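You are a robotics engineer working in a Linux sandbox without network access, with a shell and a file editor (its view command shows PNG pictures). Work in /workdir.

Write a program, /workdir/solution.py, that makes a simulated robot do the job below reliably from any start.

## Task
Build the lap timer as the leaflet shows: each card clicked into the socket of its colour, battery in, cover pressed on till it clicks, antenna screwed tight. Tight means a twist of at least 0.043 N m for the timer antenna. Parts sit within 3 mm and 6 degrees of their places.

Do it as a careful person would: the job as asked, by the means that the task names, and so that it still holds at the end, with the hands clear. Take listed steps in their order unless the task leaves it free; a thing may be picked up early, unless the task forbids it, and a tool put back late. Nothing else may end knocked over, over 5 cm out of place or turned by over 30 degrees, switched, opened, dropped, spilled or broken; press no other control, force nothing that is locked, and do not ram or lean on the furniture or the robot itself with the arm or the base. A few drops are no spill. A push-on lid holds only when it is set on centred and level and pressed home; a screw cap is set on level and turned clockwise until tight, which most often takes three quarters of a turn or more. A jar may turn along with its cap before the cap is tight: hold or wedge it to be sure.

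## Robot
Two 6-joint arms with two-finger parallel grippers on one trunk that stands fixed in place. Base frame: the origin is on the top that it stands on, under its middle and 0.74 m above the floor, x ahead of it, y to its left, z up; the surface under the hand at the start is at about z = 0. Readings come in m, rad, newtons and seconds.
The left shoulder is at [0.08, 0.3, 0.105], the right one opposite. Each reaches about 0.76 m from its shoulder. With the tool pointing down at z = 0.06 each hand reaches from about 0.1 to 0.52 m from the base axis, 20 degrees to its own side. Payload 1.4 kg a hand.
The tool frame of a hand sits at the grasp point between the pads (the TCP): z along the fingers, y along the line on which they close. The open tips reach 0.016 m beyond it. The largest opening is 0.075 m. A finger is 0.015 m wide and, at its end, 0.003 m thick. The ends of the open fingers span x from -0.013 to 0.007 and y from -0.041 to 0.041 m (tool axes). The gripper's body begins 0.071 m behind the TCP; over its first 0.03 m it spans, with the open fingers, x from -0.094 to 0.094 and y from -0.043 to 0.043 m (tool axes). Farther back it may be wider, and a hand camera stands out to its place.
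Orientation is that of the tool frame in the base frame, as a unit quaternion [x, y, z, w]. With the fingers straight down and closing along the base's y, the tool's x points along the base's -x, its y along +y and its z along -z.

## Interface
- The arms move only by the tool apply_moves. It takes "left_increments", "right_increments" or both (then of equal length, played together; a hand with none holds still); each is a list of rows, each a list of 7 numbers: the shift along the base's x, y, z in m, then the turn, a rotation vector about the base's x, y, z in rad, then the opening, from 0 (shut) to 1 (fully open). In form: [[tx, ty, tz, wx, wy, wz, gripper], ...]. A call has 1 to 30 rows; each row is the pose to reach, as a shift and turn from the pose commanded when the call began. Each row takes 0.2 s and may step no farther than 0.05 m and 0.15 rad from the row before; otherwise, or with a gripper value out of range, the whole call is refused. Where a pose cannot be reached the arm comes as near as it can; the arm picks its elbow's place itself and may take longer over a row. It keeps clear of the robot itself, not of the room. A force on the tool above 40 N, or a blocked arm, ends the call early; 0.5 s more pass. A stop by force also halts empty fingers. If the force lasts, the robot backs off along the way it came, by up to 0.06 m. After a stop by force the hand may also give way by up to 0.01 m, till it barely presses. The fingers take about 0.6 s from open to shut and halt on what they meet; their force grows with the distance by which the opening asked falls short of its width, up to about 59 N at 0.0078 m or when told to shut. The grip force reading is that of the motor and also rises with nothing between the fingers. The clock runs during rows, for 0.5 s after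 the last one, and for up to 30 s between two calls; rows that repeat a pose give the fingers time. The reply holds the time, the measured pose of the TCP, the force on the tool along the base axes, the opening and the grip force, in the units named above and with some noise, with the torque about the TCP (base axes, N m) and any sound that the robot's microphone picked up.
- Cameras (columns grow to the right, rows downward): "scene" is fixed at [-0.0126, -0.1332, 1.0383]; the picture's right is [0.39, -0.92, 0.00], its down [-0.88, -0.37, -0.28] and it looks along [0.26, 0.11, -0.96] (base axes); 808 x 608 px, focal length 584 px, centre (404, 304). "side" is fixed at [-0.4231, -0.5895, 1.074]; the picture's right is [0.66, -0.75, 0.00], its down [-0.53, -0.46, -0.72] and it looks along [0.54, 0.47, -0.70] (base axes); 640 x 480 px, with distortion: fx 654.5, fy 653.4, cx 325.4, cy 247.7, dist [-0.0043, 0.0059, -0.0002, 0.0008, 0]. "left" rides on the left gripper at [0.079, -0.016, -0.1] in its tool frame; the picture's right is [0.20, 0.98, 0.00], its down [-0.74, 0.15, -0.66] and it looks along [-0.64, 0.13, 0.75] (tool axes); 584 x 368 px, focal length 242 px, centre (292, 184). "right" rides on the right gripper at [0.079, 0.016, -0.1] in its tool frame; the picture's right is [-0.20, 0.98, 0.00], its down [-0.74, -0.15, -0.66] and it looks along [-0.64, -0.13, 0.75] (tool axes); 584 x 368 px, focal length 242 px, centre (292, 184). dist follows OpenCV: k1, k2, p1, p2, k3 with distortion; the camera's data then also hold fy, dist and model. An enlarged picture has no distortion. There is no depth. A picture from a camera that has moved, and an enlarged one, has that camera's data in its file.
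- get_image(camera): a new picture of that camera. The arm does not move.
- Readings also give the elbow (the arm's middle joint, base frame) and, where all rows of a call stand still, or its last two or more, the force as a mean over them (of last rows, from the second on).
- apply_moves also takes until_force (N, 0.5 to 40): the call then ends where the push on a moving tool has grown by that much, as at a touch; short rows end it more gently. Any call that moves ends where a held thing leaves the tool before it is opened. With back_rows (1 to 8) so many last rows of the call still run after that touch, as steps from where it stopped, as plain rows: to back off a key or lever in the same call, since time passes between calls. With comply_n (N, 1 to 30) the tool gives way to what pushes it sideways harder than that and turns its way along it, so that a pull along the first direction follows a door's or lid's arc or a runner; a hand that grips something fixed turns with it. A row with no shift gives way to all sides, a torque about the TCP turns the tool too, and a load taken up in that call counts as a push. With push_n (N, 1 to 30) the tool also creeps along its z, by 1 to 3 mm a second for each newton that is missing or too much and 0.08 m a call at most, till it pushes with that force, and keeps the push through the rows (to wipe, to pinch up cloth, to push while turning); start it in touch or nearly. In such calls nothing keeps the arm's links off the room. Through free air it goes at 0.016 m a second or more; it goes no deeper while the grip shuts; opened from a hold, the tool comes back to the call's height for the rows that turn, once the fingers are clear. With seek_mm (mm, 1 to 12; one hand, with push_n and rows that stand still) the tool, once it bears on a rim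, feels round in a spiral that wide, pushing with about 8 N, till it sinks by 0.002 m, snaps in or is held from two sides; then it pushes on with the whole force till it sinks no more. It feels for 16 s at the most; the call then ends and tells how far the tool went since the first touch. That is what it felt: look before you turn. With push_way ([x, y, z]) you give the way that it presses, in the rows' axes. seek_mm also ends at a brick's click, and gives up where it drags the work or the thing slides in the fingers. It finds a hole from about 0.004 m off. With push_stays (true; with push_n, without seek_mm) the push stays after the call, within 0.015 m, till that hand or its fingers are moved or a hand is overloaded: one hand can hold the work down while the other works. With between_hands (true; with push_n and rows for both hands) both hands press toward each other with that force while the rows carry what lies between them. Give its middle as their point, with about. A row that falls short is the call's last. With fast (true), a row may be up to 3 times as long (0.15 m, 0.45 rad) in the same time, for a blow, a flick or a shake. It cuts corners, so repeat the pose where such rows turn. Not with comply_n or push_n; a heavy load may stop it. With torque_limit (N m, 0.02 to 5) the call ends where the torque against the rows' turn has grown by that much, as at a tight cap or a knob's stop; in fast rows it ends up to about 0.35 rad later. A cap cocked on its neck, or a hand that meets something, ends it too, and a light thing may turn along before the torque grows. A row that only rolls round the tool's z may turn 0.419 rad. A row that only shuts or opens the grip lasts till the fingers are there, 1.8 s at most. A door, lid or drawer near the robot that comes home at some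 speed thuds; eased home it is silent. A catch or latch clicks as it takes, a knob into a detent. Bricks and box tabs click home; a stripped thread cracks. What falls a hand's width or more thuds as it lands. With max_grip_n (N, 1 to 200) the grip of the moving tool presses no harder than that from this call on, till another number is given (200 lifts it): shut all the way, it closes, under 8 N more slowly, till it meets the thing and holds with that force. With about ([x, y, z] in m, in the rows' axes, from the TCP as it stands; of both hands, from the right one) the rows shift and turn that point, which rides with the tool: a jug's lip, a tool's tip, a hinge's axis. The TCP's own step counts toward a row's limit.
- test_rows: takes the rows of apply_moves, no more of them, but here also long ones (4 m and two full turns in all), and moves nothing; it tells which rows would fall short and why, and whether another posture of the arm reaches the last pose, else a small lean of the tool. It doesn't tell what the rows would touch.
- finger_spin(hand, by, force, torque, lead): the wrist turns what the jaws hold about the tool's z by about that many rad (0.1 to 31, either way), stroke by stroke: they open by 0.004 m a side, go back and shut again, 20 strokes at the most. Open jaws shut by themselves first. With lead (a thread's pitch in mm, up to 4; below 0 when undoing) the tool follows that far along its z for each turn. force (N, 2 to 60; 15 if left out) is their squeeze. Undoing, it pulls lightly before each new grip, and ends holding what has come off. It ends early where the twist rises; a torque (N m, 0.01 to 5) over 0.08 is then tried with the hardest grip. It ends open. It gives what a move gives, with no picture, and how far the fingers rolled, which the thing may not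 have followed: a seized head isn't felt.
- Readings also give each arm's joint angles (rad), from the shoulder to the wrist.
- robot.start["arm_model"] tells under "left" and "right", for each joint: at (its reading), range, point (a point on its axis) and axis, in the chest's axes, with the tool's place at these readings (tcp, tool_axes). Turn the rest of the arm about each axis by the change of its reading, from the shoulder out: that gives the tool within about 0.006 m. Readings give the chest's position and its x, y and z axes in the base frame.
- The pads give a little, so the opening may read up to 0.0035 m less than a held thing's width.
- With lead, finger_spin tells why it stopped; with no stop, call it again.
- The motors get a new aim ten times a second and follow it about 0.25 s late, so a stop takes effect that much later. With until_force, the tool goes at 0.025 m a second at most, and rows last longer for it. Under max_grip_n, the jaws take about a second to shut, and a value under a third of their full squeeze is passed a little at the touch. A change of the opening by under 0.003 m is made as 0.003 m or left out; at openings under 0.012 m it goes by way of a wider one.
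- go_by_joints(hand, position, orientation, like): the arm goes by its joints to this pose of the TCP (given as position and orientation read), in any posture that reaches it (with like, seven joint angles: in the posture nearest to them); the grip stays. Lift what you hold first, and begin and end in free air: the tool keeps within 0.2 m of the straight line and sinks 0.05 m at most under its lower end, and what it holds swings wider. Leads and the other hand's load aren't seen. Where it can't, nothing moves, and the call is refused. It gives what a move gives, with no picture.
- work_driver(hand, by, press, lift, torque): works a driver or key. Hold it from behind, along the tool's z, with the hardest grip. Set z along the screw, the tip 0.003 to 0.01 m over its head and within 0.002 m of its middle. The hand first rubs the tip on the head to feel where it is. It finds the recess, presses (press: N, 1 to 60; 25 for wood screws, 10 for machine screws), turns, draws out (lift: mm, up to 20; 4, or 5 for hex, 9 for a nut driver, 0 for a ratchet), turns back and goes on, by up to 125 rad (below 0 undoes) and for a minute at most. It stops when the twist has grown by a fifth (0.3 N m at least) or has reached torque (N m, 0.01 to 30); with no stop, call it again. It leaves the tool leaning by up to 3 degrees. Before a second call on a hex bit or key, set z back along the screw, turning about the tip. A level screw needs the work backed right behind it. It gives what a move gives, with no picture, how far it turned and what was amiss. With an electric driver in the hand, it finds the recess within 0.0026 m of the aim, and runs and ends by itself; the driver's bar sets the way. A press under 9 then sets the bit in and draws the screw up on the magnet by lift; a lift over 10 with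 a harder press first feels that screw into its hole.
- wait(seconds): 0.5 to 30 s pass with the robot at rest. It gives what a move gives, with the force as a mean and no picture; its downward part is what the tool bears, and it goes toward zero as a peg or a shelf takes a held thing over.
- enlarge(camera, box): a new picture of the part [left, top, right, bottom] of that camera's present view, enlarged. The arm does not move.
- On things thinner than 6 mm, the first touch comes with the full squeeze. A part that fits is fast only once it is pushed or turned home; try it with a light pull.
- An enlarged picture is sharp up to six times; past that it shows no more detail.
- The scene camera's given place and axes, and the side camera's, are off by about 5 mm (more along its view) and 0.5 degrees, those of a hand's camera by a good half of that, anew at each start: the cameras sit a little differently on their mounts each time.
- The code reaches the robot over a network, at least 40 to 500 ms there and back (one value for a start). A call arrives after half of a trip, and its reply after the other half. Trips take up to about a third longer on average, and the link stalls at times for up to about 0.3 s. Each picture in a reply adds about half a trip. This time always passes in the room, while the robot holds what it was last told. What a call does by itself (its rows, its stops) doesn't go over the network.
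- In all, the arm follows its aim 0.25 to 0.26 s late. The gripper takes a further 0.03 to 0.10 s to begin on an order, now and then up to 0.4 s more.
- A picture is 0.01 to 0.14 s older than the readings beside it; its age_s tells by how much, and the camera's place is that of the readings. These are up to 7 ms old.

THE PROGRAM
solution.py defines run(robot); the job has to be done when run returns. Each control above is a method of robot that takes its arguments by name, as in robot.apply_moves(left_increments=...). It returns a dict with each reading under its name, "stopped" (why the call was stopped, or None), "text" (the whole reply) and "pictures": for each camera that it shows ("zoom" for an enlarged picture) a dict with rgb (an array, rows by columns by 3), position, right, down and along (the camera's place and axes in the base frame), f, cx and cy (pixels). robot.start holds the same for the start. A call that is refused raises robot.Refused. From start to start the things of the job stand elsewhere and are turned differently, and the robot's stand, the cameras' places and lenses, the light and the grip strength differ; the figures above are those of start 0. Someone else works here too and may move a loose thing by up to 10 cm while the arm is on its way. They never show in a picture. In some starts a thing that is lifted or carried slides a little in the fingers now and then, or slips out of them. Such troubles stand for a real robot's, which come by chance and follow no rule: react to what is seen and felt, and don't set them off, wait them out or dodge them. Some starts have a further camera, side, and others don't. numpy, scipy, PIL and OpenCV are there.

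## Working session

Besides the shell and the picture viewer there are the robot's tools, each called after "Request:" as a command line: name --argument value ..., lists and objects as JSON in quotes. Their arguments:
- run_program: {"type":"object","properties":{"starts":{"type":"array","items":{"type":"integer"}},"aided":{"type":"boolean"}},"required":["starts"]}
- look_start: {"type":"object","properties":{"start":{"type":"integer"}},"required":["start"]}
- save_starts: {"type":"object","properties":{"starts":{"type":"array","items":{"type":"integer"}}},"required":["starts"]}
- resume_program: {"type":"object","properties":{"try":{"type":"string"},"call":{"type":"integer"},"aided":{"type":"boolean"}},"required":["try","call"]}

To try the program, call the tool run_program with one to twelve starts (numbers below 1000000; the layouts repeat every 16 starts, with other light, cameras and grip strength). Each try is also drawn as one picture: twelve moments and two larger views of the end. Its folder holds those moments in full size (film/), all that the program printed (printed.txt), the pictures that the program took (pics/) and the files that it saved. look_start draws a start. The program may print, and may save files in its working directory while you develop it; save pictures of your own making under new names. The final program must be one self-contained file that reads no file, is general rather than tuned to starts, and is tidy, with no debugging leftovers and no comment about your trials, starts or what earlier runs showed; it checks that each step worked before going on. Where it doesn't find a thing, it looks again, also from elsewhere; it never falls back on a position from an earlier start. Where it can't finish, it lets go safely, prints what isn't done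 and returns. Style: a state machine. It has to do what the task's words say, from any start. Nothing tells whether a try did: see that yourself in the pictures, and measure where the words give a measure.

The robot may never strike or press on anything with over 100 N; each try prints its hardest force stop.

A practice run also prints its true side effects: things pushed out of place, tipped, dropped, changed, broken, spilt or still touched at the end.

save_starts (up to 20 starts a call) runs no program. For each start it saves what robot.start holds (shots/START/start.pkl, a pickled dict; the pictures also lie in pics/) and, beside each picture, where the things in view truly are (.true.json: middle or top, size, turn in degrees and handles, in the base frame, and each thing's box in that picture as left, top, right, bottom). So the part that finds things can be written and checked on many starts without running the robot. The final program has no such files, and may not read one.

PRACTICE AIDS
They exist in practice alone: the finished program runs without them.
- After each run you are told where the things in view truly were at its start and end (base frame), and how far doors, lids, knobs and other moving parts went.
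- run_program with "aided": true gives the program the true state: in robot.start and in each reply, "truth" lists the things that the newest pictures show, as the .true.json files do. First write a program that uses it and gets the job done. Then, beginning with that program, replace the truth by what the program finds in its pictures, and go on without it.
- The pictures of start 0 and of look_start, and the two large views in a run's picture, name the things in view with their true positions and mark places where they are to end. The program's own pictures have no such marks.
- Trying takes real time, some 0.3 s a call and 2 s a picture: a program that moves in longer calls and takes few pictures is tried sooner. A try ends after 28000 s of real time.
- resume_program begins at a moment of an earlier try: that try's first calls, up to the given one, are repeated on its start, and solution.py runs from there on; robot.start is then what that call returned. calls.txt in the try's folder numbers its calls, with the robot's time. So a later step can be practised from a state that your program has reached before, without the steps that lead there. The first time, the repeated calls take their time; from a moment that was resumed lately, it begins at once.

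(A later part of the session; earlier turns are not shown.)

```bash
cd /workdir && cat src/p4*.py
```

```text
# -------------------------------------------------------------------------------------------- arms

LIMITS = np.array([(-2.583, 3.019), (-1.536, 2.059), (.035, 3.054), (-1.536, 1.536), (.035, 3.107), (-2.059, 2.059)])
STICTION = np.array([4, 10, 9, 4, 6, 6]) * 1e-3  # how far each joint trails its aim, rad
REST = np.array([-.8, -.6, 1.9, 1.2, 1.57, 0])
FULL_OPENING = 75 * MM
ELBOW_ROOM = 32 * MM  # the robot keeps its arms about this far apart by itself
TIPS = 16  # mm from the tool's origin to the fingertips
STAND = np.array([((-52, 52), (-52, 52), (0, 60)), ((-45, 45), (-45, 45), (0, 900))]
                 + [((10, 110), (y - 112, y + 112), (0, 35)) for y in (300, -300)]) * MM


class Trouble(Exception):
    """A step did not work out."""


class Blocked(Trouble):
    """A hand met something before it got where it should."""


def hand_balls(width, sign):
    """Balls (x, y, z, radius) that fill the hand, in the tool frame."""
    balls = [(x, y * max(25, width / 2 / MM + 8), -86, 22) for x in (-75, -45, -15) for y in (-1, 0, 1)]
    balls += [(-44, 0, -125, 38), (-44, 0, -170, 38),
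              (92, -16 * sign, -106, 22), (55, -10 * sign, -108, 14), (22, -5 * sign, -108, 14)]
    for z in (14.5, 9, 3, -4, -12, -22, -34, -50):
        back, front, thick = (np.interp(z, (-68, -40, -10, 14.5), edge)
                              for edge in ((-88, -53, -24.3, -6), (11, 9.2, 8.3, 7.5), (28, 17, 6.4, 3)))
        balls += [(x, side * (width / MM + thick) / 2, z, thick / 2) for side in (1, -1)
                  for x in np.linspace(back + thick / 2, front - thick / 2, 4)]
    return np.array(balls) * MM


def surface(thing):
    """Points all over a thing's blocks, in its own frame."""
    return np.array([point for spans in thing.blocks for point in itertools.product(
        *(np.linspace(*span, 2 + int(np.ptp(span) / (20 * MM))) for span in spans))])


def gaps_to_things(balls, things):
    """How near the balls come to the robot's stand and to each of the things, up to 0.1 m."""
    gaps, balls = [], balls.reshape(-1, 4)
    for pose, blocks in [(np.eye(4), STAND)] + [(thing.pose, thing.blocks) for thing in things]:
        local, low, high = carry(inv(pose), balls[:, :3]), blocks[..., 0], blocks[..., 1]
        near = np.all((local > low.min(0) - .1) & (local < high.max(0) + .1), 1)
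        outside = np.maximum(low[:, None] - local[near], local[near] - high[:, None])
        gaps.append(np.min(np.linalg.norm(np.maximum(outside, 0), axis=-1) + np.minimum(outside.max(-1), 0) - balls[near, 3], initial=.1))
    return gaps


def as_balls(points):
    return np.pad(points, ((0, 0), (0, 1)))


def gap_between(these, those):
    """The least gap between two sets of balls, posture by posture."""
    a, b = these[..., :3], np.swapaxes(those[..., :3], 1, 2)
    squares = np.sum(a ** 2, 2, keepdims=True) - 2 * a @ b + np.sum(b ** 2, 1, keepdims=True)
    return (np.sqrt(np.maximum(squares, 0)) - these[..., 3:] - those[:, None, :, 3]).min()


class Arm:
    """One arm. Joint angles are in terms of its readings. Poses are true ones, through the joints' offsets and
    a correction: that of its stand, or one that its camera has found for the place where the hand is at work."""

    def __init__(self, robot, side, things):
        self.robot, self.side, self.things = robot, side, things
        self.sign = 1 if side == 'left' else -1
        self.other, self.rng = None, np.random.default_rng(0)
        self.offsets, self.stand, self.correction = np.zeros(6), np.eye(4), np.eye(4)
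        self.held, self.in_hand, self.held_width = None, None, 0
        self.read(robot.start)
        self.mount = inv(self.forward(self.joints)) @ camera_pose(robot.start['pictures'][side])
        self.aim, self.opening, self.adrift, self.heard = self.joints, FULL_OPENING, True, ''

    # Kinematics

    def links(self, q):
        q = np.moveaxis(q, -1, 0)
        upper = shift(60, 300 * self.sign, 105) @ turn(Z, -self.sign * q[0]) @ shift(20) @ turn(Y, q[1])
        fore = upper @ shift(z=264) @ turn(Y, q[2])
        wrist = fore @ shift(-60, 0, 245) @ turn(Y, q[3])
        cuff = wrist @ shift(z=73.9) @ turn(X, -self.sign * (q[4] - np.pi / 2))
        return upper, fore, wrist, cuff @ turn(Z, -self.sign * q[5]) @ shift(44, 0, 166.3)

    def forward(self, q):
        return self.links(q)[-1]

    def inverse(self, pose):
        cuff = pose[:3, 3] - pose[:3, :3] @ (44 * MM, 0, 166.3 * MM) - (.06, .3 * self.sign, .105)
        swing = np.arctan2(cuff[Y], cuff[X])
        axes = turn(Z, -swing) @ pose
        pitch, yaw = np.arctan2(axes[X, Z], axes[Z, Z]) % (2 * np.pi), np.arcsin(np.clip(-axes[Y, Z], -1, 1))
        axes = turn(X, -yaw) @ turn(Y, -pitch) @ axes
        out, up = np.hypot(*cuff[:2]) - .02 - .0739 * np.sin(pitch), cuff[Z] - .0739 * np.cos(pitch)
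        upper, fore = .264, np.hypot(.06, .245)
        cosine = (out ** 2 + up ** 2 - upper ** 2 - fore ** 2) / (2 * upper * fore)
        bend = np.arccos(np.clip(cosine, -1, 1))
        shoulder = np.arctan2(out, up) - np.arctan2(fore * np.sin(bend), upper + fore * np.cos(bend))
        elbow = bend + np.arctan2(.06, .245) if cosine < .97 else np.nan
        return np.array([-self.sign * swing, shoulder, elbow, pitch - shoulder - elbow,
                         np.pi / 2 - self.sign * yaw, -self.sign * np.arctan2(axes[Y, X], axes[X, X])])

    def solve(self, poses, spare=.05):
        """Joint angles for true poses, or None if one is out of reach."""
        found = []
        for pose in poses:
            found.append(self.inverse(inv(self.correction) @ pose) - self.offsets)
            if not self.spare(found[-1]) >= spare:
                return None
        return np.array(found)

    @staticmethod
    def spare(q):
        return np.minimum(q - LIMITS[:, 0], LIMITS[:, 1] - q).min()

    @property
    def tool(self):
        return self.correction @ self.forward(self.joints + self.offsets)

    # Keeping clear

    def balls(self, qs, opening=None):
        """Balls (x, y, z, radius), for each posture, that fill the hand with its load, the forearm and the upper arm."""
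        upper, fore, wrist, tool = self.correction @ np.array(self.links(np.atleast_2d(qs) + self.offsets))
        hand = hand_balls(opening or max(self.opening, self.width), self.sign)
        if self.held:
            hand = np.vstack([hand, as_balls(carry(self.in_hand, surface(self.held)))])
        post = np.tile(shift(60, 300 * self.sign), (len(tool), 1, 1))
        groups = ([(tool, hand)],
                  [(wrist, [(0, 0, z, .046) for z in (0, .04, .074)]),
                   (fore, [(0, 0, 0, .055)] + [(-.06, 0, z, .042) for z in (.04, .09, .14, .19)])],
                  [(upper, [(0, 0, z, .05) for z in (.05, .09, .13, .17, .21)]), (post, [(0, 0, z, .066) for z in (.03, .07, .105)])])
        return [np.concatenate([np.dstack([carry(link, np.array(balls)[:, :3]), np.tile(np.array(balls)[:, 3], (len(link), 1))])
                                for link, balls in group], 1) for group in groups]

    def gaps(self, qs, opening=None, ignore=(), alone=False):
        """The least gaps, over some postures, to each thing, the bench, the arm itself and the other arm, which
        is at rest if this one works alone. The bench counts as deeper than it is, the other arm as thicker."""
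        hand, forearm, upper_arm = self.balls(qs, opening)
        balls = np.hstack([hand, forearm])
        things = [thing for thing in self.things
                  if thing.pose is not None and thing not in (self.held, self.other.held, *ignore)]
        to_other = gap_between(balls, np.hstack(self.other.balls(REST if alone else self.other.joints))) - ELBOW_ROOM
        return np.r_[gaps_to_things(balls, things), (balls[..., Z] - balls[..., 3]).min() + 4 * MM, gap_between(hand, upper_arm), to_other]

    def clearance(self, qs, **options):
        return self.gaps(qs, **options).min()

    def spaced(self, way, step, angle=.12):
        """Postures along a chain of them, at most a step and an angle of the tool apart."""
        postures = []
        for a, b in zip(way, way[1:]):
            shares = np.linspace(0, 1, 25)
            tools = self.forward(a + shares[:, None] * (b - a))
            lengths = np.linalg.norm(np.diff(tools[:, :3, 3], axis=0), axis=1) / step
            angles = np.linalg.norm(np.diff(tools[:, :3, :3], axis=0), axis=(1, 2)) / np.sqrt(2) / angle
            effort = np.r_[0, np.cumsum(np.max([lengths, angles, np.full(24, np.abs(b - a).max() / 24 / .15)], 0) + 1e-6)]
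            marks = np.linspace(0, effort[-1], int(effort[-1]) + 2)[1:]
            postures += list(a + np.interp(marks, effort, shares)[:, None] * (b - a))
        return np.array(postures)

    def route(self, goal):
        """A chain of postures to the goal that keeps clear of everything known."""
        start, rng = self.joints, self.rng
        at_ends = self.gaps([start, goal]) - MM
        need = np.minimum(at_ends, np.r_[np.full(len(at_ends) - 3, 20), 45, 10, 20] * MM)
        if np.any(self.gaps(goal) < np.r_[np.zeros(len(need) - 1), -ELBOW_ROOM] + MM):
            raise Trouble(f'the {self.side} hand has no room where it should go')
        for attempt in range(600):
            shares = [[]] + [[.5], [.05], [.95], [.1, .9], [.3, .7]] * 120
            spread = .05 + attempt / 900
            bias = np.array([0, -1, 0, 0, 0, 0]) * spread
            stops = [np.clip(start + share * (goal - start) + bias + rng.normal(0, spread, 6) * (.7, .6, .6, .6, .4, .4),
                             LIMITS[:, 0] + .05, LIMITS[:, 1] - .05) for share in shares[attempt]]
            way = [start, *stops, goal]
            if all(np.all(self.gaps(self.spaced(way, *fineness)) >= need) for fineness in ((.06, .5), (.01, .1))):
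                return way
        raise Trouble(f'there is no free way for the {self.side} hand')

    # Moving

    def read(self, reply):
        self.reply = reply
        pose = frame(Rotation.from_quat(reply[f'{self.side}_orientation']).as_matrix(), reply[f'{self.side}_position'])
        self.joints, self.width = self.inverse(pose), reply[f'{self.side}_width']

    def take(self, reply, freely=True):
        """Takes in a reply. Unless the arm ran freely, its aim is no longer known exactly."""
        self.read(reply)
        self.heard += ''.join(line for line in reply['text'].splitlines() if line.startswith('heard'))
        if not freely or reply['stopped']:
            self.aim, self.adrift = self.joints, True
        if self.held and self.opening == 0 and self.width < min(self.held_width - 5 * MM, self.held_width / 2):
            part, self.held = self.held, None
            part.pose, part.fallen = None, True
            raise Trouble(f'the {part.name} slipped from the {self.side} hand')

    def play(self, qs, **options):
        """Runs through postures as rows. Tells why it stopped early, if it did."""
        for first in range(0, len(qs), 30):
            origin, batch = self.forward(self.aim), np.array(qs[first:first + 30])
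            rows = [[*(pose[:3, 3] - origin[:3, 3]).tolist(),
                     *Rotation.from_matrix(pose[:3, :3] @ origin[:3, :3].T).as_rotvec().tolist(),
                     float(min(self.opening / FULL_OPENING, 1))] for pose in self.forward(batch)]
            reply = self.robot.apply_moves(**{f'{self.side}_increments': rows}, **options)
            self.aim = batch[-1]
            self.take(reply, freely='push_n' not in options)
            if reply['stopped']:
                return reply['stopped']
        return None

    def grip(self, opening, **options):
        self.opening = opening
        self.play([self.aim] * (7 if opening == 0 else 2), **options)

    def regain_aim(self):
        """Makes the aim known again by sending the arm, in free air, to where it is."""
        q = np.clip(self.joints, LIMITS[:, 0] + .02, LIMITS[:, 1] - .02)
        pose = self.forward(q)
        with contextlib.suppress(self.robot.Refused):
            if self.adrift:
                self.take(self.robot.go_by_joints(hand=self.side, position=pose[:3, 3].tolist(), like=np.insert(q, 2, 0).tolist(),
                                                  orientation=Rotation.from_matrix(pose[:3, :3]).as_quat().tolist()))
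                self.aim, self.adrift = q, False

    def travel(self, goal):
        """Goes to a posture through free air."""
        for _ in range(2):
            self.regain_aim()
            stopped = self.play(self.spaced([self.aim] + self.route(goal)[1:], .025 if self.held else .04))
            if stopped:
                raise Trouble(f'the {self.side} arm was stopped: {stopped}')
            if np.abs(self.joints - goal).max() < .05:
                return
            self.adrift = True
        raise Trouble(f'the {self.side} arm did not get where it should')

    def rest(self, swing=REST[0]):
        """Folds up out of the way."""
        goal = np.r_[swing, REST[1:]]
        if np.abs(self.joints - goal).max() > .05:
            self.travel(goal)
        self.correction = self.stand

    def line(self, start, target, step):
        distance, angle = apart(start, target)
        count = int(max(distance, .1 * angle) / step) + 1
        qs = self.solve([blend(start, target, k / count) for k in range(1, count + 1)], spare=.005)
        if qs is None:
            raise Trouble(f'the {self.side} hand cannot reach')
        return qs

    def glide(self, *targets, step=8 * MM):
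        """Goes straight from pose to pose, each joint's aim running ahead by what its friction holds back."""
        joints, aims = self.joints, [self.aim]
        for start, target in zip((self.tool, *targets), targets):
            qs = self.line(start, target, step)
            way, lead, joints = qs[-1] - joints, aims[-1] - joints, qs[-1]
            wanted = np.where(lead * np.sign(way) > .6 * STICTION, np.clip(lead, -2 * STICTION, 2 * STICTION),
                              .8 * STICTION * np.sign(way))
            qs = np.where(np.abs(way) > .0015, qs + wanted, qs - way + .3 * np.clip(lead, -STICTION, STICTION))
            aims += [*self.spaced([aims[-1], qs[0]], .04), *qs[1:]]
        return self.play(aims[1:])

    def settle(self, target, tolerance=MM, point=np.eye(4)):
        """Glides until the readings put a point of the tool within the tolerance."""
        for _ in range(10):
            distance, angle = apart(self.tool @ point, target @ point)
            if distance < tolerance and angle < tolerance / (60 * MM):
                return
            stopped = self.glide(target)
            if stopped:
                raise Trouble(f'the {self.side} hand was stopped: {stopped}')
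            tolerance *= 1.05
        if apart(self.tool, target)[0] > 4 * MM:
            raise Blocked(f'the {self.side} hand is blocked')
```

```bash
cd /workdir && cat src/p6*.py
```

```text
# ------------------------------------------------------------------------------------------- plans

DOWN = turn(Y, np.pi)
HOVER = 40  # mm above a grip from which the hand looks and comes down
FACE_GRIP = frame(np.array([(0, -1, 0), (0, 0, -1), (1, 0, 0)]).T, (-13.5 * MM, -MM, 0))  # the left tool on a card
MEETING = frame(Rotation.from_rotvec((.50, .41, -.41)).as_matrix(), (.31, .02, 0))  # a card that both hands reach well
STANDOFF = 45  # mm between the hands before and after a card changes over

# Tool is where the hand closes, on a part of that width; direct tells that the part need not be laid down again.
Grip = namedtuple('Grip', 'score arm tool in_hand width opening direct')


def stroke(pose, heights):
    return [shift(z=height) @ pose for height in heights]


def lead_in(part):
    """How high above its seat a part is carried in, mm."""
    return 25 if part.kind == 'antenna' else 48


class Planner:
    """Chooses grips and places that the arms reach without touching anything else."""

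    def __init__(self, left, right, timer, things):
        self.left, self.right, self.timer, self.things = left, right, timer, things
        self.rng, self.avoided = np.random.default_rng(0), []

    def avoid(self, grip):
        """Counts against a grip that has not worked."""
        self.avoided.append(grip)

    def seat_for(self, part, in_hand):
        """The seat that the left hand reaches best with a part held like this, or None."""
        options = []
        for seat in part.seats:
            tool = self.timer.pose @ seat @ inv(in_hand)
            qs = self.left.solve(stroke(tool, (-3, lead_in(part))), spare=.04)
            if qs is not None and (part.kind != 'antenna' or tool[:3, X] @ self.timer.pose[:3, X] < .3):
                options.append((-np.abs(qs[:, 5]).max(), seat))
        return self.timer.pose @ max(options, key=lambda option: option[0])[1] if options else None

    def is_direct(self, arm, part, in_hand):
        upright, across = -in_hand[Z, Z], abs(in_hand[Y, Y]) > .9
        if part.kind == 'card' and arm is self.right:
            return across and abs(upright) > .8 and in_hand[X, X] < -.8 and in_hand[Z, X] < .1
        if part.kind == 'card':
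            return in_hand[Z, X] > .9 and abs(in_hand[Y, Z]) > .9 and self.seat_for(part, in_hand) is not None
        square = upright > (.997 if part.kind == 'antenna' else .95) and (across or part.kind == 'antenna')
        return arm is self.left and square and abs(in_hand[X, 3]) < 12 * MM and self.seat_for(part, in_hand) is not None

    @staticmethod
    def tool_poses(part, pose, plain):
        """Ways to close on a resting part from above: (cost, tool, the part's pose once held, width)."""
        level = levelled(pose, pose[Z, 3])
        leans = apart(level, pose)[1] > 4 * DEG
        up = np.abs(level[Z, :3]).argmax()
        low, high = part.blocks[0].T
        bite = min(part.bite * MM, high[up] - low[up] - 1.5 * MM)
        slides = {'card': (4.5,), 'cover': (0,) if plain else (0, -30, 30)}.get(part.kind, (0,))
        for base, yaw in itertools.product((pose, level) if leans else (level,), yaws(20 if part.kind == 'antenna' else 90)):
            axes = base[:3, :3] @ level[:3, :3].T @ (turn(Z, heading(level, up)) @ yaw @ DOWN)[:3, :3]
            closing = np.abs(axes[:, Y] @ base[:3, :3]).argmax()
            width = (part.high - part.low)[closing]
            if width > FULL_OPENING - 12 * MM:
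                continue
            for slide, tilt, rise in itertools.product(slides, (0,) if plain else (0, -12, 12, -24, 24, -34, 34), (0,) if plain else (0, 2, 4)):
                middle = (part.low + part.high) / 2
                if closing != X and up != X:
                    middle[X] = slide * MM
                pad = frame(axes, carry(base, middle)) @ turn(Y, tilt * DEG)
                reach = max(6.7 * np.cos(tilt * DEG) + 6.5 * abs(np.sin(tilt * DEG)), TIPS - 9) * MM
                lift = (part.high - part.low)[up] / 2 - bite + reach + rise * MM
                tool = frame(origin=-lift * axes[:, Z]) @ pad @ shift(-1, 0, -9)
                cost = .04 * abs(tilt) + .6 * rise + .03 * abs(slide) + .7 * (closing == X and part.kind != 'antenna') + leans * (base is level)
                yield cost, tool, base, width

    def grips(self, part, pose, arms, plain=False, direct_only=False):
        found = []
        for cost, tool, base, width in self.tool_poses(part, pose, plain):
            for arm in arms:
                qs = arm.solve(stroke(tool, (0, 8, 20, HOVER)))
                direct = qs is not None and self.is_direct(arm, part, inv(tool) @ base)
                if qs is None or direct_only and not direct:
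                    continue
                for gap, extra in ((7 * MM, 0), (3.5 * MM, 1)):
                    room = arm.clearance(qs, opening=width + 2 * gap, ignore=[part], alone=True) / MM
                    room = min(room, arm.clearance(qs[-1], opening=width + 2 * gap, ignore=[part], alone=True) / MM / 3)
                    if room > .5:
                        score = min(room, 5) + min(arm.spare(qs), .2) * 5 - cost - extra + 4 * direct * (room > 1.2)
                        found.append(Grip(score, arm, tool, inv(tool) @ base, width, width + 2 * gap, direct))
                    if room > 4:
                        break
        return found

    def best_grip(self, part):
        """The best grip, with a leaning toward one that a hand is already over."""
        def merit(grip):
            distance, angle = apart(grip.arm.tool, shift(z=HOVER) @ grip.tool)
            tried = sum(other.arm is grip.arm and np.all(np.less(apart(other.tool, grip.tool), (15 * MM, 10 * DEG))) for other in self.avoided)
            return grip.score + (distance < 30 * MM and angle < 20 * DEG) - 3 * tried

        grips = self.grips(part, part.pose, (self.left, self.right))
        if not grips:
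            raise Trouble(f'no hand can get at the {part.name}')
        return max(grips, key=merit)

    def free_place(self, arm):
        """Where the arm can set down what it holds so that it can be taken up directly: the tool's pose."""
        part, rng, options = arm.held, self.rng, []
        others = [thing for thing in self.things if thing.pose is not None and thing is not part]
        resting = frame(levelled(DOWN @ arm.in_hand, 0)[:3, :3])
        topples = part.kind == 'card' and abs(resting[Z, Z]) < .5
        if topples:
            resting = turn(X, 40 * DEG) @ resting
        resting[Z, 3] = -carry(resting, surface(part))[:, Z].min()
        for attempt in range(3000):
            place = frame(origin=(rng.uniform(.1, .42), rng.uniform(-.2, .2), 0))
            pose = place @ turn(Z, rng.uniform(-np.pi, np.pi)) @ resting
            tool = pose @ inv(arm.in_hand)
            room = min(gaps_to_things(as_balls(carry(pose, surface(part))), others))
            qs = arm.solve(stroke(tool, (0, 15, HOVER)), spare=.1) if room > (30 if topples else 12) * MM else None
            if qs is None or arm.clearance(qs[1:], alone=True) < 8 * MM:
                continue
            grips = [] if topples else self.grips(part, pose, (self.left, self.right), plain=True, direct_only=True)
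            merit = max((grip.score for grip in grips), default=-20 * abs(place[Y, 3]))
            options.append((merit + 50 * min(room, .04) - 2 * apart(tool, arm.tool)[0], tool))
            if len(options) > 150 or len(options) > 40 and max(option[0] for option in options) > 10:
                break
        if not options:
            raise Trouble(f'there is no place to lay the {part.name} down')
        return max(options, key=lambda option: option[0])[1]

    def meeting(self):
        """Postures of the right and the left arm for passing the card that the right hand holds."""
        left, right, rng, options = self.left, self.right, self.rng, []
        for _ in range(1500):
            card = shift(*rng.uniform((-60, -70, 65), (40, 70, 130))) @ MEETING @ twist(np.r_[0, 0, 0, rng.normal(0, .25, 3)])
            giving, taking = card @ inv(right.in_hand), card @ FACE_GRIP
            rights = right.solve([giving, giving @ shift(z=-STANDOFF)], spare=.1)
            lefts = left.solve([taking @ shift(z=-STANDOFF), taking], spare=.1)
            if rights is None or lefts is None or min(right.clearance(rights, alone=True), left.clearance(lefts, alone=True)) < 18 * MM:
                continue
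            options.append((min(right.spare(rights), left.spare(lefts), .3) - 3 * card[Z, 3], rights[0], lefts[0]))
            if len(options) == 60:
                break
        if not options:
            raise Trouble('there is no room for the hands to meet')
        return max(options, key=lambda option: option[0])[1:]

    def lookout(self, part, seat):
        """A posture from which the right camera sees a seat from the battery's end, or None."""
        if part.kind == 'antenna':
            return None
        bearing = heading(self.timer.pose, Z) / DEG
        found = vantages(self.right, seat[:3, 3], (.18, .45), (bearing - 35, bearing + 35), (28, 42), count=60)
        busy = np.hstack(self.left.balls(self.left.solve(stroke(seat @ inv(self.left.in_hand), (0, 35)), spare=0)))
        found = [q for q in found if gap_between(busy, np.hstack(self.right.balls(q))) > ELBOW_ROOM + 20 * MM]
        return min(found, key=lambda q: apart(self.right.forward(q) @ self.right.mount, seat)[0], default=None)
```

```bash
cd /workdir && cat src/p7*.py
```

```text
# --------------------------------------------------------------------------------------------- job

State = enum.Enum('State', 'SURVEY CALIBRATE CHOOSE FIND APPROACH GRASP LAY_DOWN HAND_OVER ALIGN PRESS SET_ON SCREW CHECK RECOVER FINISH')
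MOST_VISITS = 10  # to any one state for any one part
TIGHTENING = .1  # N m, with a good margin over what counts as tight


class Job:
    """The state machine. Each state is the method of its name and returns the next state."""

    def __init__(self, robot):
        self.robot = robot
        self.timer, self.holder = make_timer(), make_holder()
        self.parts = [make_card(colour) for colour in CARD_COLOURS] + [make_battery(), make_cover(), make_antenna()]
        self.things = [self.timer, self.holder, *self.parts]
        self.arms = self.left, self.right = [Arm(robot, side, self.things) for side in ('left', 'right')]
        self.left.other, self.right.other = self.right, self.left
        self.eyes = Eyes(robot, self.arms, self.timer, self.things)
        self.planner = Planner(self.left, self.right, self.timer, self.things)
        self.part = self.grip = self.seat = self.failed = None
        self.visits, self.rolled = Counter(), 0

    def run(self, state=State.SURVEY):
        while state is not State.FINISH and self.visits[state, self.part] < MOST_VISITS:
            self.visits[state, self.part] += 1
            try:
                state = getattr(self, state.name.lower())()
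            except (Trouble, self.robot.Refused) as trouble:
                print(f'Trying again, as {trouble}.')
                self.failed, state = self.failed if state is State.RECOVER else state, State.RECOVER
        self.finish()

    # Getting to know the bench

    def survey(self):
        """Folds the arms away and finds everything on the bench."""
        if self.eyes.overview is None:
            for arm in self.arms:
                arm.play(arm.spaced([arm.joints, arm.joints - (0, .14, 0, 0, 0, 0), REST], .04))
        self.eyes.look_over()
        if self.eyes.find([self.timer], thorough=False):
            raise Trouble('the timer is not in sight')
        self.eyes.anchor_fixed()
        self.eyes.look_over()
        self.eyes.find_obstacles()
        self.eyes.find([self.holder, *self.parts], thorough=False)
        return State.CALIBRATE

    def calibrate(self):
        self.eyes.calibrate()
        return State.CHOOSE

    def choose(self):
        """Takes the next part in the leaflet's order, and follows any that have been moved."""
        waiting = [part for part in self.parts if not part.fitted]
        if not waiting:
            return State.FINISH
        self.part = waiting[0]
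        moved = self.eyes.look_over([part for part in waiting if part.pose is not None])
        for part in moved:
            part.pose = None
        self.eyes.find(moved, thorough=False)
        return State.FIND if self.part.pose is None else State.APPROACH

    def find(self):
        if self.eyes.find([self.part]):
            raise Trouble(f'the {self.part.name} is not in sight')
        return State.APPROACH

    # Picking up

    def approach(self):
        """Brings a hand over the part and sees from there how it lies."""
        part = self.part
        for arm in self.arms:
            arm.correction = arm.stand
        grip = self.grip = self.planner.best_grip(part)
        for _ in range(4):
            arm = grip.arm
            arm.other.rest()
            arm.opening = grip.opening
            arm.travel(arm.solve([shift(z=HOVER) @ grip.tool], spare=0)[0])
            seen = self.eyes.examine(self.eyes.on[arm], part, part.pose, 15 * MM, part.fallen)
            if seen.quality < .5:
                self.planner.avoid(grip)
                return State.FIND
            drift = seen.pose[:3, 3] - part.pose[:3, 3]
            trusted = np.array([np.linalg.norm(drift[:2]) < 15 * MM] * 2 + [abs(drift[Z]) < 9 * MM])
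            local = frame(origin=-drift * trusted)
            part.pose, arm.correction = local @ seen.pose, local @ arm.correction
            grip = self.grip = self.planner.best_grip(part)
            distance, angle = apart(arm.tool, shift(z=HOVER) @ grip.tool)
            if grip.arm is arm and distance < 15 * MM and angle < 15 * DEG:
                return State.GRASP
        raise Trouble(f'there is no steady view of the {part.name}')

    def grasp(self):
        """Comes down, closes on the part and lifts it."""
        part, grip, arm = self.part, self.grip, self.grip.arm
        arm.opening = grip.opening
        arm.glide(shift(z=HOVER * .7) @ grip.tool)
        arm.glide(shift(z=1.5) @ grip.tool)
        arm.settle(grip.tool)
        arm.grip(0, max_grip_n=part.squeeze)
        if abs(arm.width - grip.width + MM) > 4 * MM:
            raise Trouble(f'the {arm.side} hand missed the {part.name}')
        arm.held, arm.in_hand, arm.held_width = part, grip.in_hand, grip.width
        arm.glide(shift(z=HOVER) @ grip.tool)
        self.eyes.measure_held(arm)
        arm.correction = arm.stand
        return self.onward(arm) if grip.direct else State.LAY_DOWN

    def onward(self, arm):
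        return State.HAND_OVER if arm is self.right else State.ALIGN

    def lay_down(self):
        """Sets the part down where the proper hand can take it."""
        arm = self.left if self.left.held else self.right
        arm.other.rest()
        tool = self.planner.free_place(arm)
        arm.travel(arm.solve([shift(z=HOVER) @ tool])[0])
        self.eyes.measure_held(arm)
        tool = shift(z=.5 - carry(tool @ arm.in_hand, surface(arm.held))[:, Z].min() / MM) @ tool
        arm.glide(shift(z=2) @ tool)
        with contextlib.suppress(Blocked):
            arm.settle(tool, 1.5 * MM)
        self.let_go(arm, 7 * MM)
        arm.glide(shift(z=HOVER) @ arm.tool)
        upright = abs(self.part.pose[Z, Z]) > .95
        self.part.pose = levelled(self.part.pose, self.part.height) if upright else None
        self.part.fallen = not upright
        return State.APPROACH if upright else State.FIND

    @staticmethod
    def let_go(arm, gap):
        arm.held.pose, arm.held = arm.tool @ arm.in_hand, None
        arm.grip(arm.held_width + 2 * gap)

    def hand_over(self):
        """The left hand takes the card by its faces from the right hand."""
        left, right, card = self.left, self.right, self.part
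        left.rest()
        giving, taking = self.planner.meeting()
        right.travel(giving)
        left.opening = 26 * MM
        left.travel(taking)
        self.eyes.measure_held(right)
        pose = right.tool @ right.in_hand
        for standoff in (22, 0):
            view = self.eyes.on[left].look(surroundings(card, pose, 14 * MM))
            seen = fit([view], card.shape, pose, (3, 3, 3, 1, 1, 1), enough=.6)
            if seen.quality < .4:
                raise Trouble(f'the left hand does not see the {card.name}')
            pose = seen.pose
            left.settle(pose @ FACE_GRIP @ shift(z=-standoff), 3 * MM if standoff else MM)
        left.grip(0, max_grip_n=200)
        if abs(left.width - 10 * MM) > 4 * MM:
            raise Trouble(f'the left hand missed the {card.name}')
        self.let_go(right, 8 * MM)
        left.held, left.in_hand, left.held_width = card, inv(FACE_GRIP), 11 * MM
        right.glide(right.tool @ shift(z=-STANDOFF))
        left.glide(left.tool @ shift(z=-20))
        self.eyes.measure_held(left)
        return State.ALIGN

    # Fitting

    def over_seat(self, height):
        """The left tool's pose that holds the part so many mm above its seat."""
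        return shift(z=height) @ self.seat @ inv(self.left.in_hand)

    def height(self):
        """How many mm the part in the left hand is above its seat."""
        return ((self.left.tool @ self.left.in_hand)[Z, 3] - self.seat[Z, 3]) / MM

    def align(self):
        """Holds the part just over its seat, as seen from both hands."""
        part, left, right = self.part, self.left, self.right
        self.seat = self.planner.seat_for(part, left.in_hand)
        if self.seat is None:
            return State.LAY_DOWN
        distance, angle = apart(left.tool, self.over_seat(lead_in(part)))
        if distance > 15 * MM or angle > 10 * DEG:
            right.rest()
            left.travel(left.solve([self.over_seat(lead_in(part))], spare=0)[0])
            lookout = self.planner.lookout(part, self.seat)
            if lookout is not None:
                right.travel(lookout)
        self.eyes.measure_held(left)
        left.settle(self.over_seat(lead_in(part) - 5), 4 * MM)
        left.glide(self.over_seat(part.engage + 7))
        for _ in range(4):
            seen = self.eyes.measure_at_timer(part, left.tool @ left.in_hand, self.eyes.doubt_in(left))
            if seen.quality < .35:
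                raise Trouble(f'the {part.name} is not seen in the hand')
            left.in_hand = inv(left.tool) @ seen.pose
            distance, angle = apart(seen.pose, shift(z=part.engage + 5) @ self.seat)
            if distance < 3.5 * MM and angle < 2 * DEG:
                left.settle(self.over_seat(part.engage + 2), .5 * MM, left.in_hand)
                return State.SET_ON if part.kind == 'antenna' else State.PRESS
            left.settle(self.over_seat(part.engage + 5), 1.5 * MM)
        raise Trouble(f'the {part.name} does not line up')

    def tuck_in(self):
        """Dips one corner of the part past the rim, slides it into its place and then levels the part."""
        part, left = self.part, self.left
        inward, along, across = part.tuck
        place = frame(self.timer.pose[:3, :3], self.seat[:3, 3])
        beyond = -3.5 * np.sign(inward)
        for side in (1, -1):
            corner = frame(origin=(part.high[X], side * part.high[Y], part.low[Z]))
            way = [place @ shift(-offset, -side * offset, part.engage - depth) @ corner @ turn(Y, lean * along * DEG)
                   @ turn(X, -side * lean * across * DEG) @ inv(corner) @ inv(place) @ self.over_seat(0)
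                   for lean, offset, depth in ((1, inward, -3), (1, inward, 3.5), (1, beyond, 4), (0, .7 * beyond, 4.5))]
            if left.solve(way, spare=.02) is not None:
                left.settle(way[0], MM, left.in_hand)
                left.glide(*way[1:], step=MM)
                log('   tucked', six(inv(self.seat) @ left.tool @ left.in_hand), left.reply['left_force'])
                return

    def press(self):
        """Pushes the part home, and lets go of it there."""
        part, left = self.part, self.left
        left.heard = ''
        if part.tuck:
            self.tuck_in()
        left.glide(self.over_seat(0), step=2 * MM)
        log('   down', six(inv(self.seat) @ left.tool @ left.in_hand), left.reply['left_force'])
        efforts = [{'push_n': part.push}, {'push_n': part.push + 7}]
        for effort in efforts + [{'push_n': part.push + 7, 'seek_mm': 3}] * (part.kind == 'card'):
            left.play([left.aim] * 10, push_way=[0, 0, -1], **effort)
            log('   pushed', effort, six(inv(self.seat) @ left.tool @ left.in_hand), left.reply['left_force'])
            if self.height() < 2.5 and (part.kind == 'battery' or 'snap' in left.heard or 'click' in left.heard):
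                break
        else:
            if self.height() > 0:
                raise Trouble(f'the {part.name} did not go home')
        self.let_go(left, 4 * MM)
        left.glide(shift(z=35) @ left.tool)
        return State.CHECK

    def set_on(self):
        """Lowers the antenna over its stud."""
        left = self.left
        left.glide(self.over_seat(0), step=2 * MM)
        left.play([left.aim] * 5, push_n=self.part.push)
        log('   pushed', six(inv(self.seat) @ left.tool @ left.in_hand), left.reply['left_force'])
        if self.height() > self.part.engage - 1.3:
            raise Trouble('the antenna did not go over its stud')
        self.rolled = 0
        return State.SCREW

    def screw(self):
        """Spins the antenna on, taking a fresh hold between spins, until the twist stalls the fingers twice."""
        left, stalls = self.left, 0
        for _ in range(12):
            if not left.held:
                left.grip(40 * MM)
                left.regain_aim()
                left.settle(self.over_seat(2), 2 * MM)
            left.held, self.part.pose = None, self.seat
            reply = self.robot.finger_spin(hand='left', by=4.5, force=20, torque=TIGHTENING, lead=1)
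            left.take(reply, freely=False)
            log('   spun', six(inv(self.seat) @ left.tool @ left.in_hand), reply['left_force'], reply['left_torque'], reply['left_width'])
            self.rolled += reply['fingers rolled']
            stalls = stalls + 1 if 'twist' in (reply['stopped'] or '') and reply['fingers rolled'] < .7 else 0
            if stalls == 2:
                left.grip(40 * MM)
                left.glide(shift(z=35) @ left.tool)
                return State.CHECK
        raise Trouble('the antenna does not get tight')

    def check(self):
        """Sees that the part sits in its place. If it does not, it is taken up again."""
        part = self.part
        seen = self.eyes.measure_at_timer(part, self.seat, (3, 3, 3, 5, 5, 5))
        log('   check', seen.quality, six(inv(self.seat) @ seen.pose))
        distance, angle = apart(self.seat, seen.pose)
        if seen.quality > .3 and distance < 2.8 * MM and angle < 5.5 * DEG:
            part.pose, part.fitted = self.seat, True
            return State.CHOOSE
        part.pose, part.fallen = seen.pose, True
        return State.APPROACH if seen.quality > .3 else State.FIND

    # When things go wrong

    def recover(self):
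        """Draws the hands back and picks the job up again from what they hold."""
        if self.part is None or self.failed is State.SCREW:
            return self.failed
        if self.failed in (State.APPROACH, State.GRASP) and self.grip:
            self.planner.avoid(self.grip)
        for arm in self.arms:
            self.withdraw(arm)
        holder = next((arm for arm in self.arms if arm.held), None)
        if holder is None:
            return State.CHOOSE if self.part.fitted else State.FIND
        fit_to_go_on = self.planner.is_direct(holder, self.part, holder.in_hand) and self.failed is not State.LAY_DOWN
        return self.onward(holder) if fit_to_go_on and self.visits[self.onward(holder), self.part] % 3 else State.LAY_DOWN

    def withdraw(self, arm):
        """Opens an empty hand, and backs a hand away from whatever it is at."""
        if not arm.held and arm.opening == 0:
            arm.grip(min(arm.width + 16 * MM, FULL_OPENING))
        if arm.clearance(arm.joints) < 15 * MM:
            way = shift(z=30) @ arm.tool if arm.tool[Z, Z] < -.9 else arm.tool @ shift(z=-STANDOFF)
            if arm.solve([way], spare=.01) is not None:
                arm.glide(way)

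    def finish(self):
        """Leaves the hands empty and clear, and tells what is not done."""
        for step in [self.lay_down] * 2 + [self.left.rest, self.right.rest] * 2:
            with contextlib.suppress(Trouble, self.robot.Refused):
                for arm in self.arms:
                    self.withdraw(arm)
                if step != self.lay_down or self.left.held or self.right.held:
                    step()
        missing = [part.name for part in self.parts if not part.fitted]
        print('Not fitted: ' + ', '.join(missing) + '.' if missing else 'The lap timer is built.')


def run(robot):
    Job(robot).run()
```

```bash
cd /workdir && cat src/p5*.py
```

```text
# -------------------------------------------------------------------------------------------- eyes

BENCH_AREA = ((-.06, -.48), (.58, .56))
NOTHING = Fit(None, 0., 0)


def better(*fits):
    return max(fits, key=lambda one: one.quality)


class Camera:
    """A fixed camera, or the one that rides on an arm."""

    def __init__(self, robot, name, arms, arm=None):
        self.robot, self.name, self.arms, self.arm = robot, name, arms, arm
        self.sample = robot.start['pictures'][name]
        self.gains = white_balance(self.sample)
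        self.correction, self.anchored = np.eye(4), False
        self.stated_mount = arm and arm.mount

    @property
    def pose(self):
        return self.arm.tool @ self.arm.mount if self.arm else self.correction @ camera_pose(self.sample)

    def look(self, points=None):
        """A view of all that the camera sees, or one enlarged on some points."""
        size = np.array(self.sample['rgb'].shape[1::-1])
        middle, half = size / 2, size / 2
        if points is not None:
            seen = carry(inv(self.pose), points)
            pixels = self.sample['f'] * seen[:, :2] / np.maximum(seen[:, 2:], 10 * MM) + (self.sample['cx'], self.sample['cy'])
            low, high = np.clip([pixels.min(0), pixels.max(0)], 0, size)
            half = size / 2 * max(((high - low) / size).max(), 1 / 6)
            middle = np.clip((low + high) / 2, half, size - half)
        corners = [int(round(k)) for k in (*(middle - half), *(middle + half))]
        picture = self.robot.enlarge(camera=self.name, box=corners)['pictures']['zoom']
        if self.arm:
            self.arm.joints = self.arm.inverse(camera_pose(picture) @ inv(self.stated_mount))
        into = inv(self.pose)
        screens = [(hand_shape(arm.width), into @ arm.tool, MM if arm is self.arm else 3 * MM) for arm in self.arms]
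        balls = np.hstack([balls for arm in self.arms if arm is not self.arm for balls in arm.balls(arm.joints)[1:]])[0]
        return View(picture, self.gains, self.pose, screens, np.c_[carry(into, balls[:, :3]), .8 * balls[:, 3]])


def surroundings(thing, pose, margin):
    """Points that frame a thing with a margin."""
    return (carry(pose, thing.shape.corners)[:, None] + margin * np.vstack([np.eye(3)[:2], -np.eye(3)[:2]])).reshape(-1, 3)


def vantages(arm, point, distances, bearings=(-180, 180), elevations=(35, 85), count=50):
    """Free postures in which the arm's camera has a point in view beyond its fingertips."""
    rng, found = arm.rng, []
    for _ in range(6000):
        ray = turn(Z, rng.uniform(*bearings) * DEG) @ turn(Y, -(90 + rng.uniform(*elevations)) * DEG)
        camera = frame(origin=point) @ ray @ turn(Z, rng.uniform(-np.pi, np.pi)) @ frame(origin=(0, 0, -rng.uniform(*distances)))
        tool = camera @ turn(X, -rng.uniform(18, 26) * DEG) @ inv(arm.mount)
        qs = arm.solve([tool], spare=.15) if tool[Z, Z] < -.3 and tool[Z, 3] > 70 * MM else None
        if qs is not None and arm.clearance(qs) > 22 * MM:
            found.append(qs[0])
            if len(found) == count:
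                break
    return found


class Eyes:
    """Finds and measures things, and calibrates the cameras and arms on the timer's base."""

    def __init__(self, robot, arms, timer, things):
        self.arms, self.timer, self.things = arms, timer, things
        self.fixed = [Camera(robot, name, arms) for name in ('scene', 'side') if name in robot.start['pictures']]
        self.on = {arm: Camera(robot, arm.side, arms, arm) for arm in arms}
        self.overview = None

    # Finding

    def examine(self, camera, thing, guess, slack, fallen=False):
        """Looks closely for a thing that rests within the slack of a guess. A fallen one may lie anyhow."""
        view = camera.look(surroundings(thing, guess, slack + 6 * MM))
        region, is_part = (guess[:2, 3] - slack, guess[:2, 3] + slack), isinstance(thing, Part)
        depth = 2 + 8 * np.linalg.norm(view.pose[:3, 3] - guess[:3, 3])
        lean = 8 if is_part else .5
        below = guess[Z, 3] - thing.height if camera.arm and fallen else 0

        def matched(pose):
            return fit([view], thing.shape, pose, (7, 7, depth, lean, lean, 8), 1.8 * thing.cell / MM, enough=.85 if is_part else 0)

        starts = [pose for _, pose in search(view, thing.shape, region, thing.height + below, thing.attitudes, thing.cell / 2)]
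        if thing is self.timer:
            starts += [pose @ turn(Z, np.pi) for pose in starts]
        best = better(NOTHING, *map(matched, starts))
        if best.quality < .8 and camera.arm:
            best = better(best, matched(guess))
        if best.quality < .8 and fallen and thing.tumbled:
            for attitudes in np.array_split(np.array(thing.tumbled).reshape(18, -1, 4, 4), 4, axis=1):
                for _, pose in search(view, thing.shape, region, thing.height + below, attitudes.reshape(-1, 4, 4), thing.cell / 2):
                    best = better(best, matched(pose))
        if best.support < 25:
            return NOTHING
        return best if camera.arm or thing is self.timer else best._replace(pose=self.set_down(thing, best.pose, view.pose[:3, 3]))

    def set_down(self, thing, pose, eye):
        """Slides a pose along the line of sight until the thing rests on the bench or on top of another one."""
        level = levelled(pose, pose[Z, 3])
        pose = level if apart(level, pose)[1] < 5 * DEG else pose
        points, ray = carry(pose, surface(thing)), (pose[:3, 3] - eye) / (eye[Z] - pose[Z, 3])
        others = [other for other in self.things if other is not thing and other.pose is not None]
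        moves = [ray * (points[:, Z].min() - height * MM) for height in range(0, 50, 2)]
        gaps = np.array([min(gaps_to_things(as_balls(points + move), others)) for move in moves])
        on_top = gaps[0] < -5 * MM and getattr(thing, 'fallen', False)
        return frame(origin=moves[np.argmax(gaps > -MM) if on_top else 0]) @ pose

    def spot(self, camera, view, thing):
        """Tries the likeliest places in a wide view. Tells whether the thing was found."""
        best, enough, fallen = NOTHING, .4 if thing is self.timer else .6, getattr(thing, 'fallen', False)
        for _, guess in search(view, thing.shape, BENCH_AREA, thing.height, thing.attitudes, thing.cell, 5, .4 * thing.size):
            best = better(best, self.examine(camera, thing, guess, 12 * MM, fallen))
            if best.quality > enough + .15:
                break
        if best.quality > enough:
            thing.pose = best.pose
        return best.quality > enough

    def outlooks(self, thorough):
        """Gives one camera after another, moving the arms so that each sees something new."""
        for swing in (REST[0], .3):
            for arm in self.arms:
                arm.rest(swing)
            yield from self.fixed
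        for arm in self.arms if thorough else ():
            arm.other.rest()
            for x, y in itertools.product((.12, .38), (.05, .25, .45)):
                for q in vantages(arm, (x, y * arm.sign, 0), (.25, .32), elevations=(55, 90), count=1):
                    arm.travel(q)
                    yield self.on[arm]

    def find(self, things, thorough=True):
        """Looks for things until all are found. Gives those that are not."""
        for camera in self.outlooks(thorough) if things else ():
            view = camera.look()
            things = [thing for thing in things if not self.spot(camera, view, thing)]
            if not things:
                break
        return things

    def find_obstacles(self):
        """Adds the thrust rig and the leaflets to the things."""
        view = self.overview
        for make, region, count, least in ((make_rig, ((.1, -.6), (.5, .6)), 1, .08), (make_leaflet, ((.35, -.7), (.7, .5)), 2, .15)):
            kind = make()
            for score, pose in search(view, kind.shape, region, kind.height, kind.attitudes, kind.cell, count, .35):
                if score > least:
                    refined = fit([view], kind.shape, pose, (10, 10, .1, .1, .1, 3), 20, enough=0)
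                    self.things.append(make())
                    self.things[-1].pose = refined.pose if refined.quality > .3 else pose

    def look_over(self, parts=()):
        """Folds the arms away and looks over the bench. Gives the parts that have moved since the last such look."""
        for arm in self.arms:
            arm.rest()
        before, view = self.overview, self.fixed[0].look()
        self.overview, moved = view, []
        for part in parts:
            pixels = view.pixel(carry(inv(view.pose) @ part.pose, .8 * surface(part)))[None]
            if np.mean(np.linalg.norm(view.colours(pixels) - before.colours(pixels), axis=-1) > 40) > .1:
                moved.append(part)
        return moved

    # Calibrating

    def anchor_fixed(self):
        """Corrects the fixed cameras so that they show the timer level on the bench, all in one place."""
        self.timer.pose = levelled(self.timer.pose, self.timer.height)
        for camera in self.fixed:
            seen = self.examine(camera, self.timer, self.timer.pose, 30 * MM)
            if seen.quality > .4 and seen.support > 200 and apart(seen.pose, self.timer.pose)[1] < 5 * DEG:
                camera.correction, camera.anchored = self.timer.pose @ inv(seen.pose) @ camera.correction, True

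    def find_fingers(self, arm):
        """Corrects where the hand's camera sits by the outline of the open fingers."""
        camera = self.on[arm]
        close = camera.look(carry(arm.tool, [(0, y, z) for y in (-.055, .055) for z in (-.035, .025)]))
        views = [View(camera.sample, camera.gains, camera.stated_mount), close]
        close.pose, close.screens = camera.stated_mount, []
        result = fit(views, Shape(finger_solids(FULL_OPENING)), np.eye(4), (3, 3, 3, .25, .25, .25), enough=.7)
        if result.quality > .4:
            arm.mount = inv(result.pose) @ camera.stated_mount

    def calibrate(self):
        """Shows the timer to each hand from varied postures, and solves for the errors of joints and cameras."""
        first, sightings, mounts = self.timer.pose, [], {arm: arm.mount for arm in self.arms}
        for arm in self.arms:
            arm.other.rest()
            choice = vantages(arm, first[:3, 3], (.2, .28 if arm.sign > 0 else .38))
            chosen = []
            while choice and len(chosen) < 7:
                novelty = [min([np.linalg.norm(q - used) for used in chosen], default=-np.linalg.norm(q - arm.joints)) for q in choice]
                chosen.append(choice.pop(int(np.argmax(novelty))))
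            for k in range(len(chosen)):
                with contextlib.suppress(Trouble):
                    arm.travel(chosen.pop(int(np.argmin([np.linalg.norm(q - arm.joints) for q in chosen]))))
                if k == 0:
                    self.find_fingers(arm)
                    mounts[arm] = arm.mount
                seen = self.sight_timer(self.on[arm])
                if seen is not None:
                    sightings.append((arm, arm.joints, seen))
                    self.adjust(first, mounts, sightings)
            if sum(sighting[0] is arm for sighting in sightings) < 3:
                raise Trouble(f'the {arm.side} camera hardly sees the timer')

    def sight_timer(self, camera):
        """The timer's pose in a hand camera that is not calibrated yet, or None."""
        timer, middle = self.timer, self.timer.pose[:2, 3]
        view = camera.look(surroundings(timer, timer.pose, 25 * MM))
        attitudes = [frame(timer.pose[:3, :3]) @ turn(Z, angle * DEG) for angle in range(-8, 9, 2)]
        guesses = [pose for _, pose in search(view, timer.shape, (middle - .05, middle + .05), timer.height, attitudes, 2.5 * MM)]
        for guess in guesses + [timer.pose]:
            seen = fit([view], timer.shape, guess, (10, 10, 10, 2.5, 2.5, 2.5), 8, enough=.5)
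            if seen.quality > .5 and seen.support > 150:
                return inv(view.pose) @ seen.pose
        return None

    def adjust(self, timer, mounts, sightings):
        """Sets each arm's joint offsets, camera mount and stand so that all its sightings show the timer in place."""
        doubts = np.r_[np.repeat([.03, .0006, .005], (6, 3, 3)), .012, .012, .004, .005, .005, .012]
        arm = sightings[-1][0]

        def misfits(scaled):
            errors = scaled * doubts
            arm.offsets, arm.mount, arm.stand = errors[:6], twist(errors[6:12]) @ mounts[arm], twist(errors[12:])
            return np.concatenate([scaled] + [
                untwist(inv(timer) @ arm.stand @ arm.forward(q + arm.offsets) @ arm.mount @ seen)
                / (np.repeat([.8 * MM, .25 * DEG], 3) * np.linalg.norm(seen[:3, 3]) / .22) for by, q, seen in sightings if by is arm])

        misfits(least_squares(misfits, np.zeros(len(doubts)), loss='soft_l1', f_scale=2, xtol=1e-4, ftol=1e-4).x)
        arm.correction = arm.stand

    # Measuring

    @staticmethod
    def doubt_in(arm):
        """How a part may sit in the fingers, which centre it and square it along the line they close on."""
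        closing = np.abs(arm.in_hand[Y, :3]) > .7
        return np.r_[np.where(closing, 1, 4), np.where(closing, 7, 1.5)]

    def measure_held(self, arm):
        """Brings up to date how a part sits in the fingers."""
        part, guess = arm.held, arm.tool @ arm.in_hand
        view = self.on[arm].look(surroundings(part, guess, 10 * MM))
        seen = fit([view], part.shape, arm.tool @ arm.in_hand, self.doubt_in(arm))
        if seen.quality > .4 and seen.support > 20:
            arm.in_hand = inv(arm.tool) @ seen.pose

    def measure_at_timer(self, part, guess, doubt):
        """Fits a part near the timer. Each arm is first corrected so that its camera shows the timer in place."""
        fitted = [(thing.shape, thing.pose) for thing in self.things if getattr(thing, 'fitted', False) and thing is not part]
        seat = self.timer.pose @ part.seats[0]
        points = np.vstack([surroundings(part, guess, 10 * MM), surroundings(part, shift(z=-15) @ seat, 25 * MM)])
        views = [camera.look(points) for camera in self.fixed if camera.anchored and part.kind in ('cover', 'antenna')]
        for arm in self.arms:
            if np.abs(arm.joints - REST).max() < .1:
                continue
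            view = self.on[arm].look(points)
            seen = fit([view], self.timer.shape, self.timer.pose, (3, 3, 3, .5, .5, .5), others=fitted + [(part.shape, guess)], enough=.45)
            if seen.quality > .3 and seen.support > 30:
                arm.correction = self.timer.pose @ inv(seen.pose) @ arm.correction
                view.pose = self.on[arm].pose
                views.append(view)
        guess = next((arm.tool @ arm.in_hand for arm in self.arms if arm.held), guess)
        return fit(views, part.shape, guess, doubt, others=fitted + [(self.timer.shape, self.timer.pose)], enough=.7)
```

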